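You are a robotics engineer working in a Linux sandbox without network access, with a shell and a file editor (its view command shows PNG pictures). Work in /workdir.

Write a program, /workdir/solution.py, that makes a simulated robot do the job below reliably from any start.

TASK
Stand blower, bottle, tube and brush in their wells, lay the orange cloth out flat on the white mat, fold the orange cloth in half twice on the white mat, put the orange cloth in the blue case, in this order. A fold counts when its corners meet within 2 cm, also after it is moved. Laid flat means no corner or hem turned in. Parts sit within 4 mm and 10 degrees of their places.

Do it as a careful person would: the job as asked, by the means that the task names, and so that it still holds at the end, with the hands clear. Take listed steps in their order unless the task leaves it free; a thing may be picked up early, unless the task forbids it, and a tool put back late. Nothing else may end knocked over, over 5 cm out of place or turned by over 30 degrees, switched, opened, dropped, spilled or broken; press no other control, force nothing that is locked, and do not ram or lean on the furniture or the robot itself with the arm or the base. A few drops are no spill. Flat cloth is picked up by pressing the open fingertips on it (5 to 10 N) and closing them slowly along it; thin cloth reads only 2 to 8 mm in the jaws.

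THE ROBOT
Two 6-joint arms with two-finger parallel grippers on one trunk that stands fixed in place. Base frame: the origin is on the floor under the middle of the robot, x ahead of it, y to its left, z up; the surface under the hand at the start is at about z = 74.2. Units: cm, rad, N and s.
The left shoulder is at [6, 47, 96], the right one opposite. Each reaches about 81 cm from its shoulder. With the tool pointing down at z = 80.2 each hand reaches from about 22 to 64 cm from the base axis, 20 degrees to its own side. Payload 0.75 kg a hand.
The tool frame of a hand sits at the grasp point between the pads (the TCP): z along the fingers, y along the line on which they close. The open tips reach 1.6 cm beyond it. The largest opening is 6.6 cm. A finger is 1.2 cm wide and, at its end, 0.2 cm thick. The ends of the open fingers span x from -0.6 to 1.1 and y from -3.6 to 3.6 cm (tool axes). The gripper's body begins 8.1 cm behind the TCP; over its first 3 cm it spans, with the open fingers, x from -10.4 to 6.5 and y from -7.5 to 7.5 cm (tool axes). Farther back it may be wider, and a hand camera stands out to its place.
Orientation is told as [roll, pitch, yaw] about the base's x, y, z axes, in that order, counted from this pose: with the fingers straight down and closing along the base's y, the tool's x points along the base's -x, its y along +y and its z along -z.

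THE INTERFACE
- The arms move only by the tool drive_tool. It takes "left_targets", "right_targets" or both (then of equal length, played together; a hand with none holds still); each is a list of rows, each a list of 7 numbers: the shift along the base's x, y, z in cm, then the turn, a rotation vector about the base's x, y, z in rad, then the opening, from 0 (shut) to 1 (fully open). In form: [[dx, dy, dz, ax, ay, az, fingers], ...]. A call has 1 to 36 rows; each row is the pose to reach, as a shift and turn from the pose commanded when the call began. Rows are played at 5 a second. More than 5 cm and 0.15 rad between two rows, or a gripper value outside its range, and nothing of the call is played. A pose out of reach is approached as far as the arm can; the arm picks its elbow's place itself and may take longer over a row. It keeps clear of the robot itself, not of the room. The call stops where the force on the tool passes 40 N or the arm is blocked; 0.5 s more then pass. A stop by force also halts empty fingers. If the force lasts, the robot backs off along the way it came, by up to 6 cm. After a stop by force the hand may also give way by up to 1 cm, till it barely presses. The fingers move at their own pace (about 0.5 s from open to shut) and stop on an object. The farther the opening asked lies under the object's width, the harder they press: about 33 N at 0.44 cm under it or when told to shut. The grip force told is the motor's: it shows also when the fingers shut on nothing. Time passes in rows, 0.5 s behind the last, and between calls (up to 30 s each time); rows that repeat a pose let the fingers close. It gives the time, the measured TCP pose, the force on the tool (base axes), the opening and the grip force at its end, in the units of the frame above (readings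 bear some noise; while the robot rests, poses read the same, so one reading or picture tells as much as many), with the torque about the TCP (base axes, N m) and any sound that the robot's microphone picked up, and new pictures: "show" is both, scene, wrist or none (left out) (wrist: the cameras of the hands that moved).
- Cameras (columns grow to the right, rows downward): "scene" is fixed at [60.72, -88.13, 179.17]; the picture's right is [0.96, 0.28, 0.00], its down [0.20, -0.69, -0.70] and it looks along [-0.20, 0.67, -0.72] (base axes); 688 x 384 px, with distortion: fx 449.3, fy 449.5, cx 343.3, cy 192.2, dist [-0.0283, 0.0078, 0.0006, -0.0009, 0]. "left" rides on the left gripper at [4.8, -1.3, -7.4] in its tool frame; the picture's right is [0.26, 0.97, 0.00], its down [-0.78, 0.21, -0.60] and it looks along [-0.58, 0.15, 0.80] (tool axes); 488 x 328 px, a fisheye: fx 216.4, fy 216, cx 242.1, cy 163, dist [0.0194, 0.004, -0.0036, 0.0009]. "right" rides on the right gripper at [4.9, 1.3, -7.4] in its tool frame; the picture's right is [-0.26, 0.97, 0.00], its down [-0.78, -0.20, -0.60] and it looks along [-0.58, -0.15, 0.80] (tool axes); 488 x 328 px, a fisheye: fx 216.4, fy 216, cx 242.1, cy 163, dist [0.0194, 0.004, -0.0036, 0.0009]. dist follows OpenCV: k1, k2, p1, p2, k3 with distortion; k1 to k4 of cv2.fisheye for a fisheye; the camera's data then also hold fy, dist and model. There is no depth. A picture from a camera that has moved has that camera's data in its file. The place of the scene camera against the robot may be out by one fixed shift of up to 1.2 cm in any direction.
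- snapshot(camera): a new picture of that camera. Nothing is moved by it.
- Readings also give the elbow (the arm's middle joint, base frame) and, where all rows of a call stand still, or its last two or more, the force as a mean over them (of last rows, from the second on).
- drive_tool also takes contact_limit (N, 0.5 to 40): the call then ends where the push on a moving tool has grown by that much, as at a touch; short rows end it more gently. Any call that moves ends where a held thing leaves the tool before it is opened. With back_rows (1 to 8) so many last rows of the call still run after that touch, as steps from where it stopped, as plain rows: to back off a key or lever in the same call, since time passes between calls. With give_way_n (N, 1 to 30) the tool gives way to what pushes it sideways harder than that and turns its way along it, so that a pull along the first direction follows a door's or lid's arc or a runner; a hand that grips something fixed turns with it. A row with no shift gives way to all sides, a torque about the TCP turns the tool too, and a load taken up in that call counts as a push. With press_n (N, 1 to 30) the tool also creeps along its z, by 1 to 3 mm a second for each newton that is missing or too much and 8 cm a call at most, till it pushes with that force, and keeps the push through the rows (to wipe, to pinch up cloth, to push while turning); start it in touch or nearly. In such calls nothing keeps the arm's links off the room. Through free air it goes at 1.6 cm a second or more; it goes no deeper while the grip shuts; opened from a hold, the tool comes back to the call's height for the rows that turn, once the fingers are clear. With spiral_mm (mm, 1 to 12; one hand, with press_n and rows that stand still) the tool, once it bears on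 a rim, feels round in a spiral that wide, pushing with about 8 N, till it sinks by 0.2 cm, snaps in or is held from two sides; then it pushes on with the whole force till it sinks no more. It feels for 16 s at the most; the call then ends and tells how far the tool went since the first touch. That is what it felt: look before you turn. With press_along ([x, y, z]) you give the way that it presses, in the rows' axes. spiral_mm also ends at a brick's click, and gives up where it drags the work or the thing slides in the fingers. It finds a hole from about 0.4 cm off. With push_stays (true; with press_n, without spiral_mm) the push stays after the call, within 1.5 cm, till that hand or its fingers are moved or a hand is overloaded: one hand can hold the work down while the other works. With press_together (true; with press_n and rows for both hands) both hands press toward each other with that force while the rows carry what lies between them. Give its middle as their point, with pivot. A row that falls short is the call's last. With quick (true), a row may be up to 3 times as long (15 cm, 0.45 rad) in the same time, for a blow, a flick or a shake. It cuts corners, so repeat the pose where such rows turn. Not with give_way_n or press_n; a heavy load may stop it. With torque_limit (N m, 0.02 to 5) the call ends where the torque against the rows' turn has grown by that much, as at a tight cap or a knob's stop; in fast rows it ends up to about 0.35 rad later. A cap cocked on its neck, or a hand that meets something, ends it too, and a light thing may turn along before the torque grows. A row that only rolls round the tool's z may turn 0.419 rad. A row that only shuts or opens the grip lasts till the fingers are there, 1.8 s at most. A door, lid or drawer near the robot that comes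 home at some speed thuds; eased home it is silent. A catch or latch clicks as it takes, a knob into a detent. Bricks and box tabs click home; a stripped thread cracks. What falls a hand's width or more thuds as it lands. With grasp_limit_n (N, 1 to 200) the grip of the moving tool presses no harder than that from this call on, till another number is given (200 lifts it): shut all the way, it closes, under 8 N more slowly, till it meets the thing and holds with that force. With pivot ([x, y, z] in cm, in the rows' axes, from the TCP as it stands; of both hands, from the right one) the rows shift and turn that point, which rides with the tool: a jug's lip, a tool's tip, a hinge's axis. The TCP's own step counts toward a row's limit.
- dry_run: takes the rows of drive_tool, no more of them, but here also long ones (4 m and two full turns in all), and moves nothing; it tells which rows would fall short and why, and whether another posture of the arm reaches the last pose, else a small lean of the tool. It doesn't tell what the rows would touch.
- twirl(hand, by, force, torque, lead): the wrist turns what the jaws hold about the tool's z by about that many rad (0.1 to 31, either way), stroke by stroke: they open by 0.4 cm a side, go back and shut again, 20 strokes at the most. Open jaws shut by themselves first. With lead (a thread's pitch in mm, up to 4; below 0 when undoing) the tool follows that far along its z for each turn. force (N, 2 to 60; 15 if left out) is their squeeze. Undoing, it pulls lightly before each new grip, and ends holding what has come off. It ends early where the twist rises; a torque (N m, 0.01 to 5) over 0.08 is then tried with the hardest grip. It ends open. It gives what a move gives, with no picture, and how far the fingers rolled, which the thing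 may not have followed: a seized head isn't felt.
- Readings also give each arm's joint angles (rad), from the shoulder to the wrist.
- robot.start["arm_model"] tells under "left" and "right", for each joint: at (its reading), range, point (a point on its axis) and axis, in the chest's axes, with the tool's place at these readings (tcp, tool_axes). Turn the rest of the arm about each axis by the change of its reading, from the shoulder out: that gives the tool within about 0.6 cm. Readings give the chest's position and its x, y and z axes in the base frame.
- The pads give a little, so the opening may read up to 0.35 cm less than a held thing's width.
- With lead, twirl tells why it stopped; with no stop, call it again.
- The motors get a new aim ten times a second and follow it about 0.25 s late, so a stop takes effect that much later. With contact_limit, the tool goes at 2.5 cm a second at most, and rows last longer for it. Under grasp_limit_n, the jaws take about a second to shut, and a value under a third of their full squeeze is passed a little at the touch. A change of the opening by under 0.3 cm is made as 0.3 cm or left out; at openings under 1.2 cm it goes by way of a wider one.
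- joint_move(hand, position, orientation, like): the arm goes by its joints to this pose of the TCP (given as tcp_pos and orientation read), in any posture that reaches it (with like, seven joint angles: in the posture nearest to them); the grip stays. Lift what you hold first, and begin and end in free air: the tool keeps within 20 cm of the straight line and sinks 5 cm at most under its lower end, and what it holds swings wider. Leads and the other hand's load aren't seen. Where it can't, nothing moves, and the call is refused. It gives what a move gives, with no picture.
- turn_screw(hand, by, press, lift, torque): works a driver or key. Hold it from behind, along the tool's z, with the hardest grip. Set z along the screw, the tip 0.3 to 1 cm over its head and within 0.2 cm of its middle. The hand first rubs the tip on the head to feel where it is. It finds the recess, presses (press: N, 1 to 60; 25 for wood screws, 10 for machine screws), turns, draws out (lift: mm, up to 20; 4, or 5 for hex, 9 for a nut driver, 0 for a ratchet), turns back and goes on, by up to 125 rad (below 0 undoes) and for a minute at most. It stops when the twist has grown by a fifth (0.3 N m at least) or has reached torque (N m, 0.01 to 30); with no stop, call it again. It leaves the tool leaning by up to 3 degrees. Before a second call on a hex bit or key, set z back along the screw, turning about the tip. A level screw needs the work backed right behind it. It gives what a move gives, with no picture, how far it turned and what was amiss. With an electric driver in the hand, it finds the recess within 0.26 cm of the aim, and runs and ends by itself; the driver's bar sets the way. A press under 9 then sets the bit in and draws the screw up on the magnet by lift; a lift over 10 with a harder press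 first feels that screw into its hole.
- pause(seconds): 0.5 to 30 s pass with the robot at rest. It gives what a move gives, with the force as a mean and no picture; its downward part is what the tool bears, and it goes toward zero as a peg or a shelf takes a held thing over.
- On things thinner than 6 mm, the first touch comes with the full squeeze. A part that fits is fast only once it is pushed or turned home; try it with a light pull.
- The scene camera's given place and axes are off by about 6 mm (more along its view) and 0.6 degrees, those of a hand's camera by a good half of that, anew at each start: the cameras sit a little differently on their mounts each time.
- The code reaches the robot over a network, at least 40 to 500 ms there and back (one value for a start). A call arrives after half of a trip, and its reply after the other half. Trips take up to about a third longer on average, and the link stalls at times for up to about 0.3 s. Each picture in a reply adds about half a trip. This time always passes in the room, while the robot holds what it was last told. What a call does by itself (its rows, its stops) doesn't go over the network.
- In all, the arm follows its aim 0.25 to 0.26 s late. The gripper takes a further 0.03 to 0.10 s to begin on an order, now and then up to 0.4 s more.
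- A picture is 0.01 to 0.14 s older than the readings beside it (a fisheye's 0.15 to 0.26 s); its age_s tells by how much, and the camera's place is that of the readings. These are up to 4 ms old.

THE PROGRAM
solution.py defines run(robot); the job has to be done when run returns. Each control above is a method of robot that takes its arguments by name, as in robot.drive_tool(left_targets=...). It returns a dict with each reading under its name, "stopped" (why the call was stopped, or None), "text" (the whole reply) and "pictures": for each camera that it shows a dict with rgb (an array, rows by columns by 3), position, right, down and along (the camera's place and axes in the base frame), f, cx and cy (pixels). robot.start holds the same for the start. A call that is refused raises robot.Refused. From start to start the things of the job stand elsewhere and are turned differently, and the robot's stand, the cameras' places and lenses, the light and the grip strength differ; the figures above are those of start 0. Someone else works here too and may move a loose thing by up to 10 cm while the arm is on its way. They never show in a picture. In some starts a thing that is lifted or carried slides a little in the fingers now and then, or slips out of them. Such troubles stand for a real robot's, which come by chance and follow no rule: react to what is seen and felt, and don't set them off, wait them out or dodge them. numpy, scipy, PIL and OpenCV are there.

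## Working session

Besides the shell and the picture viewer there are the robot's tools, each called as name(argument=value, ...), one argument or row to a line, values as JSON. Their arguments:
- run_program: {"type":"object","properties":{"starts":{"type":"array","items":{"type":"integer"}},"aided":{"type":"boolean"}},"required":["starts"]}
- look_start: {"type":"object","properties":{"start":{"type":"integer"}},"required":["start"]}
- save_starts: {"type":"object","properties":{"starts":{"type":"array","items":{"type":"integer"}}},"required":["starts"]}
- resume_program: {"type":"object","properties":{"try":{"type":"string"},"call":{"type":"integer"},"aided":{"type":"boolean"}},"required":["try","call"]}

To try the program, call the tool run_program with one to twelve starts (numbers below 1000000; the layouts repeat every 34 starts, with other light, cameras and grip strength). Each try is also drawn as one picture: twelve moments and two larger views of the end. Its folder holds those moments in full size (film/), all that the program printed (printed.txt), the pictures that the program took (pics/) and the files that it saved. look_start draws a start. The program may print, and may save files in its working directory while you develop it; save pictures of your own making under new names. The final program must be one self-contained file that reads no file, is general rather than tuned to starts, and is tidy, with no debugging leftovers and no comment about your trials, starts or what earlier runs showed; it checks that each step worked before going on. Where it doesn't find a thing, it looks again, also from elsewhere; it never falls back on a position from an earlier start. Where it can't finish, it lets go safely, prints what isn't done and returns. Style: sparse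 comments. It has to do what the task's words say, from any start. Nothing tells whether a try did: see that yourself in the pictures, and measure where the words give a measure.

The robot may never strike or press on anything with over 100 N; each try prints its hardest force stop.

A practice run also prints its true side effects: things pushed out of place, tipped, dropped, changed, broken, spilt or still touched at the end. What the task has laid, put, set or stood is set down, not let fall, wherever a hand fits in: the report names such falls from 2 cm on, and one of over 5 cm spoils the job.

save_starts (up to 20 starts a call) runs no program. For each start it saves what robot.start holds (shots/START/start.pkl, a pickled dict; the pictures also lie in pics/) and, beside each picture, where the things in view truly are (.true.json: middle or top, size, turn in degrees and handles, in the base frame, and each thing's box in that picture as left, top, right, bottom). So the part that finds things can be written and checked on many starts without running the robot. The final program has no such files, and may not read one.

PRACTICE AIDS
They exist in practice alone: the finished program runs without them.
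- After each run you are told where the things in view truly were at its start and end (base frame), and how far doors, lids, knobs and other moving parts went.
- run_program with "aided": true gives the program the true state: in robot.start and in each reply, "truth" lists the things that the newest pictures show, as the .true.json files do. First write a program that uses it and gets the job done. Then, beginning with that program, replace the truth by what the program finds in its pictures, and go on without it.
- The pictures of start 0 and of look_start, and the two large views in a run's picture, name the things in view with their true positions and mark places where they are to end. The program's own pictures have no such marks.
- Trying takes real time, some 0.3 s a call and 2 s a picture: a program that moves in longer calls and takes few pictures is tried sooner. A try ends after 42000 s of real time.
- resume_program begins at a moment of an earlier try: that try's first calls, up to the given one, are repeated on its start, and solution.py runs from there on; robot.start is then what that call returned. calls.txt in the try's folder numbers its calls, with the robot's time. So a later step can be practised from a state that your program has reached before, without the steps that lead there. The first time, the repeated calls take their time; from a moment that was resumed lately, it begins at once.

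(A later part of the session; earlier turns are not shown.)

run_program(
  starts=[69,77,70,73,74,75,72,87,79,86,99,76],
  aided=true,
)

```text
start 69: the program ran to its end; ended at 543 s after 307 calls; force stops 0; side effects: none; picture: runs/116_start69/film.png
truly, at the start (base frame, cm): black air blower middle [44.8, 33.2, 79.4], turned -48.0 degrees; white spray bottle middle [61.9, 18.7, 79.1], turned 99.0 degrees; yellow swab tube middle [59.5, 29.5, 78.2], turned -56.0 degrees; red keyboard brush middle [47.5, 23.5, 78.6], turned -104.0 degrees; orange cloth middle [27.5, 35.3, 76.0], its own corners [[22.1, 35.2, 74.1], [24.6, 24.2, 75.1], [25.8, 30.3, 82.1], [35.5, 47.2, 74.1]], 26% lying open; white mat top [38.5, 1.0, 74.2], turned -90.0 degrees; blue case top [32.0, -32.5, 74.4], turned -90.0 degrees; blue case middle [35.2, -32.5, 75.5], turned -90.0 degrees
truly, at the end (base frame, cm): black air blower middle [46.6, -24.6, 79.8], turned -122.0 degrees; white spray bottle middle [46.6, -30.8, 79.5], turned 27.0 degrees; yellow swab tube middle [46.7, -36.3, 78.6], turned -110.0 degrees; red keyboard brush middle [46.5, -41.3, 79.0], turned -122.0 degrees; orange cloth middle [36.0, 0.5, 74.4], its own corners [[48.7, -13.7, 76.0], [50.7, 14.8, 74.3], [21.5, 15.7, 74.3], [23.1, -11.0, 75.6]], 95% lying open; white mat top [38.5, 1.0, 74.2], turned -90.0 degrees; blue case top [32.0, -32.5, 74.4], turned -90.0 degrees; blue case middle [35.2, -32.5, 75.5], turned -90.0 degrees
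CHECKPOINT packed t 432.7
FAILED ValueError('not enough values to unpack (expected 2, got 0)')

start 77: the program ran to its end; ended at 673 s after 368 calls; force stops 0; side effects: none; picture: runs/116_start77/film.png
truly, at the start (base frame, cm): black air blower middle [73.4, 34.9, 79.4], turned -119.0 degrees; white spray bottle middle [65.8, 33.4, 79.1], turned -158.0 degrees; yellow swab tube middle [54.4, 34.3, 78.2], turned 53.0 degrees; red keyboard brush middle [60.9, 26.7, 78.6], turned -108.0 degrees; orange cloth middle [39.5, 37.3, 75.9], its own corners [[36.7, 34.4, 74.1], [45.0, 31.1, 74.1], [37.3, 32.0, 74.7], [36.1, 50.3, 74.2]], 21% lying open; white mat top [53.5, 1.0, 74.2], turned -90.0 degrees; blue case top [47.0, -32.5, 74.4], turned -90.0 degrees
truly, at the end (base frame, cm): black air blower middle [61.5, -24.7, 79.8], turned 167.0 degrees; white spray bottle middle [61.8, -30.8, 79.5], turned -178.0 degrees; yellow swab tube middle [61.7, -36.4, 78.6], turned 18.0 degrees; red keyboard brush middle [61.7, -41.3, 79.0], turned -126.0 degrees; orange cloth middle [52.7, 2.1, 74.4], its own corners [[66.1, 17.5, 74.3], [37.2, 15.7, 74.6], [39.1, -13.4, 74.3], [66.2, -9.5, 74.3]], 96% lying open; white mat top [53.5, 1.0, 74.2], turned -90.0 degrees; blue case top [47.0, -32.6, 74.4], turned -90.0 degrees; blue case middle [50.3, -32.6, 75.5], turned -90.0 degrees
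CHECKPOINT packed t 487.2
FAILED ValueError('not enough values to unpack (expected 2, got 0)')

start 70: the program ran to its end; ended at 647 s after 374 calls; force stops 0; side effects: ck cloth is still touched; picture: runs/116_start70/film.png
truly, at the start (base frame, cm): black air blower middle [49.0, 38.4, 79.4], turned 19.0 degrees; white spray bottle middle [58.1, 30.5, 79.1], turned -9.0 degrees; yellow swab tube middle [67.8, 41.5, 78.2], turned 89.0 degrees; red keyboard brush middle [53.5, 25.6, 78.6], turned -78.0 degrees; orange cloth middle [36.6, 37.8, 76.1], its own corners [[31.3, 38.4, 74.1], [38.5, 34.3, 74.1], [30.5, 37.4, 77.1], [36.3, 51.3, 74.2]], 24% lying open; white mat top [48.5, 1.0, 74.2], turned -90.0 degrees; blue case top [42.0, -32.5, 74.4], turned -90.0 degrees; blue case middle [45.2, -32.5, 75.5], turned -90.0 degrees
truly, at the end (base frame, cm): black air blower middle [56.6, -24.4, 79.8], turned -108.0 degrees; white spray bottle middle [56.7, -30.8, 79.5], turned -86.0 degrees; yellow swab tube middle [56.6, -36.2, 78.6], turned 45.0 degrees; red keyboard brush middle [56.7, -41.2, 79.0], turned -98.0 degrees; orange cloth middle [46.5, 1.4, 74.4], its own corners [[33.7, -14.5, 74.3], [30.5, 14.7, 74.9], [59.9, 16.9, 74.3], [62.5, -10.3, 74.3]], 98% lying open; white mat top [48.5, 1.0, 74.2], turned -90.0 degrees; blue case top [42.0, -32.5, 74.4], turned -90.0 degrees; blue case middle [45.2, -32.5, 75.5], turned -90.0 degrees
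CHECKPOINT packed t 401.9
FAILED the right hand cannot reach [ 59. -10.  79.]
FAILED OutOfReach('the right hand cannot reach [ 59. -10.  79.]')

start 73: the program ran to its end; ended at 675 s after 408 calls; force stops 0; side effects: ck cloth is still touched; picture: runs/116_start73/film.png
truly, at the start (base frame, cm): black air blower middle [55.2, 43.6, 79.4], turned 135.0 degrees; white spray bottle middle [69.9, 26.8, 79.1], turned -60.0 degrees; yellow swab tube middle [57.9, 32.6, 78.2], turned -130.0 degrees; red keyboard brush middle [50.6, 28.3, 78.6], turned -66.0 degrees; orange cloth middle [39.5, 38.6, 76.0], its own corners [[35.8, 38.1, 74.1], [41.4, 30.2, 74.1], [33.8, 33.8, 79.6], [42.9, 53.9, 74.3]], 21% lying open; white mat top [48.5, 1.0, 74.2], turned -90.0 degrees; blue case top [42.0, -32.5, 74.4], turned -90.0 degrees; blue case middle [45.2, -32.5, 75.5], turned -90.0 degrees
truly, at the end (base frame, cm): black air blower middle [56.5, -24.8, 79.8], turned 43.0 degrees; white spray bottle middle [56.7, -30.9, 79.5], turned -145.0 degrees; yellow swab tube middle [56.9, -36.3, 78.6], turned -165.0 degrees; red keyboard brush middle [56.8, -41.4, 79.0], turned -88.0 degrees; orange cloth middle [49.9, 0.7, 74.3], its own corners [[35.8, 15.7, 74.3], [65.1, 13.9, 74.3], [64.6, -13.8, 74.7], [35.0, -14.1, 74.3]], 97% lying open; white mat top [48.5, 1.0, 74.2], turned -90.0 degrees; blue case top [42.1, -33.0, 74.4], turned -89.0 degrees
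CHECKPOINT packed t 450.2
FAILED the left hand cannot reach [60. 14. 79.]
FAILED OutOfReach('the left hand cannot reach [60. 14. 79.]')

start 74: the program ran to its end; ended at 898 s after 453 calls; force stops 0; side effects: ck cloth is still touched; picture: runs/116_start74/film.png
truly, at the start (base frame, cm): black air blower middle [63.5, 34.0, 79.4], turned -30.0 degrees; white spray bottle middle [49.1, 32.0, 79.1], turned -36.0 degrees; yellow swab tube middle [64.6, 25.9, 78.2], turned -49.0 degrees; red keyboard brush middle [57.1, 25.7, 78.6], turned -119.0 degrees; orange cloth middle [35.4, 34.2, 76.2], its own corners [[31.5, 34.1, 74.1], [36.0, 26.4, 74.1], [29.7, 33.0, 76.8], [44.0, 45.1, 74.1]], 21% lying open; white mat top [48.5, 1.0, 74.2], turned -90.0 degrees; blue case top [42.0, -32.5, 74.4], turned -90.0 degrees
truly, at the end (base frame, cm): black air blower middle [56.9, -24.4, 79.8], turned -104.0 degrees; white spray bottle middle [56.8, -30.6, 79.5], turned 129.0 degrees; yellow swab tube middle [56.7, -36.2, 78.6], turned -8.0 degrees; red keyboard brush middle [56.8, -41.2, 79.0], turned -150.0 degrees; orange cloth middle [46.8, 1.7, 74.4], its own corners [[61.4, 15.7, 74.8], [32.8, 15.3, 75.5], [32.0, -13.1, 74.5], [61.7, -12.0, 74.4]], 97% lying open; white mat top [48.5, 1.0, 74.2], turned -90.0 degrees; blue case top [42.1, -32.5, 74.4], turned -90.0 degrees; blue case middle [45.4, -32.5, 75.5], turned -90.0 degrees
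CHECKPOINT packed t 542.4
FAILED the right hand cannot reach [ 56. -11.  79.]
FAILED OutOfReach('the right hand cannot reach [ 56. -11.  79.]')

start 75: the program ran to its end; ended at 927 s after 514 calls; force stops 0; side effects: ck cloth is still touched; picture: runs/116_start75/film.png
truly, at the start (base frame, cm): black air blower middle [64.9, 31.4, 79.4], turned 55.0 degrees; white spray bottle middle [53.2, 41.0, 79.1], turned -81.0 degrees; yellow swab tube middle [52.5, 34.7, 78.2], turned 155.0 degrees; red keyboard brush middle [63.9, 23.5, 78.6], turned -105.0 degrees; orange cloth middle [36.8, 34.0, 76.3], its own corners [[33.2, 31.9, 74.1], [42.0, 28.0, 74.1], [33.8, 29.3, 75.8], [34.7, 47.9, 74.1]], 20% lying open; white mat top [48.5, 1.0, 74.2], turned -90.0 degrees; blue case top [42.0, -32.5, 74.4], turned -90.0 degrees
truly, at the end (base frame, cm): black air blower middle [56.5, -24.5, 79.8], turned 1.0 degrees; white spray bottle middle [56.6, -30.7, 79.5], turned -92.0 degrees; yellow swab tube middle [56.7, -36.1, 78.6], turned 135.0 degrees; red keyboard brush middle [56.5, -41.1, 79.0], turned -117.0 degrees; orange cloth middle [48.1, 0.0, 74.4], its own corners [[63.2, -14.0, 74.7], [61.1, 14.0, 76.0], [33.7, 14.7, 74.3], [34.3, -14.6, 75.0]], 96% lying open; white mat top [48.5, 1.0, 74.2], turned -90.0 degrees; blue case top [42.0, -32.5, 74.4], turned -90.0 degrees; blue case middle [45.2, -32.5, 75.5], turned -90.0 degrees
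CHECKPOINT packed t 425.7
FAILED the right hand cannot reach [ 61. -13.  80.]
FAILED OutOfReach('the right hand cannot reach [ 61. -13.  80.]')

start 72: the program ran to its end; ended at 464 s after 195 calls; force stops 0; side effects: none; picture: runs/116_start72/film.png
truly, at the start (base frame, cm): black air blower middle [58.8, 35.6, 79.4], turned 15.0 degrees; white spray bottle middle [49.9, 33.5, 79.1], turned 9.0 degrees; yellow swab tube middle [44.8, 40.1, 78.2], turned -30.0 degrees; red keyboard brush middle [44.7, 31.4, 78.6], turned -119.0 degrees; orange cloth middle [32.2, 38.5, 76.4], its own corners [[27.3, 38.0, 74.1], [32.6, 30.0, 74.1], [26.3, 38.6, 79.2], [36.7, 52.0, 74.1]], 22% lying open; white mat top [43.5, 6.0, 74.2], turned -90.0 degrees; blue case top [37.0, -27.5, 74.4], turned -90.0 degrees; blue case middle [40.2, -27.5, 75.5], turned -90.0 degrees
truly, at the end (base frame, cm): black air blower middle [49.2, -24.9, 78.3], turned 44.0 degrees; white spray bottle middle [49.9, 33.5, 79.1], turned 9.0 degrees; yellow swab tube middle [44.8, 40.1, 78.2], turned -30.0 degrees; red keyboard brush middle [44.7, 31.4, 78.6], turned -119.0 degrees; orange cloth middle [32.2, 38.5, 76.4], its own corners [[27.3, 38.0, 74.1], [32.6, 30.0, 74.1], [26.3, 38.6, 79.2], [36.7, 52.0, 74.1]], 22% lying open; white mat top [43.5, 6.0, 74.2], turned -90.0 degrees; blue case top [35.4, -26.7, 74.4], turned -90.0 degrees; blue case middle [38.7, -26.7, 75.5], turned -90.0 degrees; silver upright middle [33.5, -75.0, 77.0], turned -90.0 degrees
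FAILED the blower is not in its well

start 87: the program ran to its end; ended at 532 s after 326 calls; force stops 0; side effects: none; picture: runs/116_start87/film.png
truly, at the start (base frame, cm): black air blower middle [51.4, 39.2, 79.4], turned -174.0 degrees; white spray bottle middle [42.5, 44.8, 79.1], turned 87.0 degrees; yellow swab tube middle [43.1, 33.6, 78.2], turned -69.0 degrees; red keyboard brush middle [61.8, 29.5, 78.6], turned -78.0 degrees; orange cloth middle [31.5, 41.8, 76.1], its own corners [[27.1, 40.1, 74.1], [35.9, 37.2, 74.1], [32.4, 35.3, 82.7], [29.9, 56.0, 74.3]], 22% lying open; white mat top [43.5, 6.0, 74.2], turned -90.0 degrees; blue case top [37.0, -27.5, 74.4], turned -90.0 degrees; blue case middle [40.2, -27.5, 75.5], turned -90.0 degrees
truly, at the end (base frame, cm): black air blower middle [51.6, -19.5, 79.8], turned 100.0 degrees; white spray bottle middle [51.5, -25.9, 79.5], turned 16.0 degrees; yellow swab tube middle [51.6, -31.3, 78.6], turned -112.0 degrees; red keyboard brush middle [51.6, -36.1, 79.0], turned -122.0 degrees; orange cloth middle [45.8, 4.9, 74.3], its own corners [[60.0, 19.6, 74.3], [31.3, 19.4, 74.3], [31.8, -9.7, 74.5], [61.1, -8.3, 74.3]], 97% lying open; white mat top [43.5, 6.0, 74.2], turned -90.0 degrees; blue case top [37.0, -27.5, 74.4], turned -90.0 degrees; blue case middle [40.2, -27.5, 75.5], turned -90.0 degrees
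CHECKPOINT packed t 392.0
FAILED ValueError('not enough values to unpack (expected 2, got 0)')

start 79: the program ran to its end; ended at 933 s after 547 calls; force stops 0; side effects: none; picture: runs/116_start79/film.png
truly, at the start (base frame, cm): black air blower middle [50.8, 37.4, 79.4], turned 82.0 degrees; white spray bottle middle [41.2, 37.7, 79.1], turned -117.0 degrees; yellow swab tube middle [63.8, 16.2, 78.2], turned 152.0 degrees; red keyboard brush middle [37.5, 31.1, 78.6], turned -117.0 degrees; orange cloth middle [25.6, 38.3, 76.0], its own corners [[20.0, 36.7, 74.2], [24.9, 27.9, 74.1], [21.6, 40.1, 76.6], [26.2, 51.6, 74.1]], 22% lying open; white mat top [38.5, 6.0, 74.2], turned -90.0 degrees; blue case top [32.0, -27.5, 74.4], turned -90.0 degrees; blue case middle [35.2, -27.5, 75.5], turned -90.0 degrees
truly, at the end (base frame, cm): black air blower middle [46.6, -19.5, 79.8], turned 4.0 degrees; white spray bottle middle [46.8, -25.8, 79.5], turned 161.0 degrees; yellow swab tube middle [46.5, -31.3, 78.6], turned 68.0 degrees; red keyboard brush middle [46.7, -36.1, 79.0], turned -142.0 degrees; orange cloth middle [32.4, -27.4, 75.2], its own corners [[26.3, -35.5, 74.5], [25.9, -28.0, 74.5], [25.9, -32.4, 76.9], [28.4, -34.6, 75.1]], 25% lying open; white mat top [38.5, 6.0, 74.2], turned -90.0 degrees; blue case top [32.0, -27.6, 74.4], turned -90.0 degrees; blue case middle [35.2, -27.5, 75.5], turned -90.0 degrees
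CHECKPOINT packed t 401.3

start 86: the program ran to its end; ended at 748 s after 390 calls; force stops 0; side effects: none; picture: runs/116_start86/film.png
truly, at the start (base frame, cm): black air blower middle [43.0, 38.0, 79.4], turned 105.0 degrees; white spray bottle middle [55.1, 36.8, 79.1], turned 38.0 degrees; yellow swab tube middle [45.3, 46.8, 78.2], turned 92.0 degrees; red keyboard brush middle [37.6, 35.6, 78.6], turned -68.0 degrees; orange cloth middle [25.6, 47.8, 76.0], its own corners [[22.5, 44.8, 74.1], [29.2, 38.8, 74.1], [20.9, 43.3, 77.3], [30.2, 59.4, 74.1]], 21% lying open; white mat top [38.5, 11.0, 74.2], turned -90.0 degrees; blue case top [32.0, -22.5, 74.4], turned -90.0 degrees; blue case middle [35.2, -22.5, 75.5], turned -90.0 degrees
truly, at the end (base frame, cm): black air blower middle [46.6, -14.5, 79.8], turned 39.0 degrees; white spray bottle middle [46.5, -20.8, 79.5], turned -26.0 degrees; yellow swab tube middle [46.6, -26.2, 78.6], turned 28.0 degrees; red keyboard brush middle [46.7, -31.1, 79.0], turned -93.0 degrees; orange cloth middle [39.5, 10.3, 74.5], its own corners [[53.1, 25.8, 75.1], [25.2, 23.9, 74.3], [26.5, -5.6, 74.3], [53.1, -2.7, 74.3]], 92% lying open; white mat top [38.5, 11.0, 74.2], turned -90.0 degrees; blue case top [32.0, -22.5, 74.4], turned -90.0 degrees; blue case middle [35.3, -22.5, 75.5], turned -90.0 degrees
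CHECKPOINT packed t 470.2
FAILED ValueError('not enough values to unpack (expected 2, got 0)')

start 99: the program ran to its end; ended at 1232 s after 717 calls; force stops 0; side effects: none; picture: runs/116_start99/film.png
truly, at the start (base frame, cm): black air blower middle [50.7, 31.8, 79.4], turned 7.0 degrees; white spray bottle middle [54.6, 53.8, 79.1], turned -2.0 degrees; yellow swab tube middle [59.8, 26.1, 78.2], turned 82.0 degrees; red keyboard brush middle [71.0, 20.2, 78.6], turned -90.0 degrees; orange cloth middle [35.1, 38.5, 76.4], its own corners [[30.7, 36.7, 74.1], [35.1, 29.3, 74.1], [28.9, 36.7, 77.5], [41.9, 48.0, 74.2]], 19% lying open; white mat top [48.5, 1.0, 74.2], turned -90.0 degrees; blue case top [42.0, -32.5, 74.4], turned -90.0 degrees; blue case middle [45.2, -32.5, 75.5], turned -90.0 degrees
truly, at the end (base frame, cm): black air blower middle [56.0, -24.4, 79.8], turned -64.0 degrees; white spray bottle middle [56.3, -30.6, 79.5], turned -144.0 degrees; yellow swab tube middle [56.3, -35.9, 78.6], turned 49.0 degrees; red keyboard brush middle [56.3, -40.9, 79.0], turned -67.0 degrees; orange cloth middle [46.7, -1.8, 74.4], its own corners [[33.4, 13.5, 75.0], [32.2, -14.7, 75.0], [60.9, -16.8, 74.3], [61.5, 11.4, 75.9]], 95% lying open; white mat top [48.5, 1.0, 74.2], turned -90.0 degrees; blue case top [41.7, -32.4, 74.4], turned -89.0 degrees; blue case middle [44.9, -32.4, 75.5], turned -89.0 degrees
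CHECKPOINT packed t 672.3
FAILED the right hand cannot reach [ 60. -15.  92.]
FAILED OutOfReach('the right hand cannot reach [ 60. -15.  92.]')

start 76: the program ran to its end; ended at 575 s after 366 calls; force stops 0; side effects: none; picture: runs/116_start76/film.png
truly, at the start (base frame, cm): black air blower middle [67.6, 28.7, 79.4], turned 131.0 degrees; white spray bottle middle [64.6, 47.8, 79.1], turned -101.0 degrees; yellow swab tube middle [46.2, 27.8, 78.2], turned -69.0 degrees; red keyboard brush middle [51.1, 28.2, 78.6], turned -107.0 degrees; orange cloth middle [33.9, 39.8, 76.3], its own corners [[30.4, 37.3, 74.1], [38.2, 29.8, 74.1], [37.1, 31.6, 80.7], [34.5, 53.1, 74.3]], 24% lying open; white mat top [48.5, 1.0, 74.2], turned -90.0 degrees; blue case top [42.0, -32.5, 74.4], turned -90.0 degrees; blue case middle [45.2, -32.5, 75.5], turned -90.0 degrees
truly, at the end (base frame, cm): black air blower middle [49.2, -30.5, 76.1], turned 44.0 degrees; white spray bottle middle [64.6, 47.8, 79.1], turned -101.0 degrees; yellow swab tube middle [46.2, 27.8, 78.2], turned -69.0 degrees; red keyboard brush middle [51.1, 28.2, 78.6], turned -107.0 degrees; orange cloth middle [33.9, 39.8, 76.3], its own corners [[30.4, 37.3, 74.1], [38.2, 29.8, 74.1], [37.1, 31.6, 80.7], [34.5, 53.1, 74.3]], 24% lying open; white mat top [48.5, 1.0, 74.2], turned -90.0 degrees; blue case top [41.0, -34.6, 74.4], turned -96.0 degrees; blue case middle [44.2, -35.0, 75.5], turned -96.0 degrees
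FAILED the fallen blower is out of reach
```

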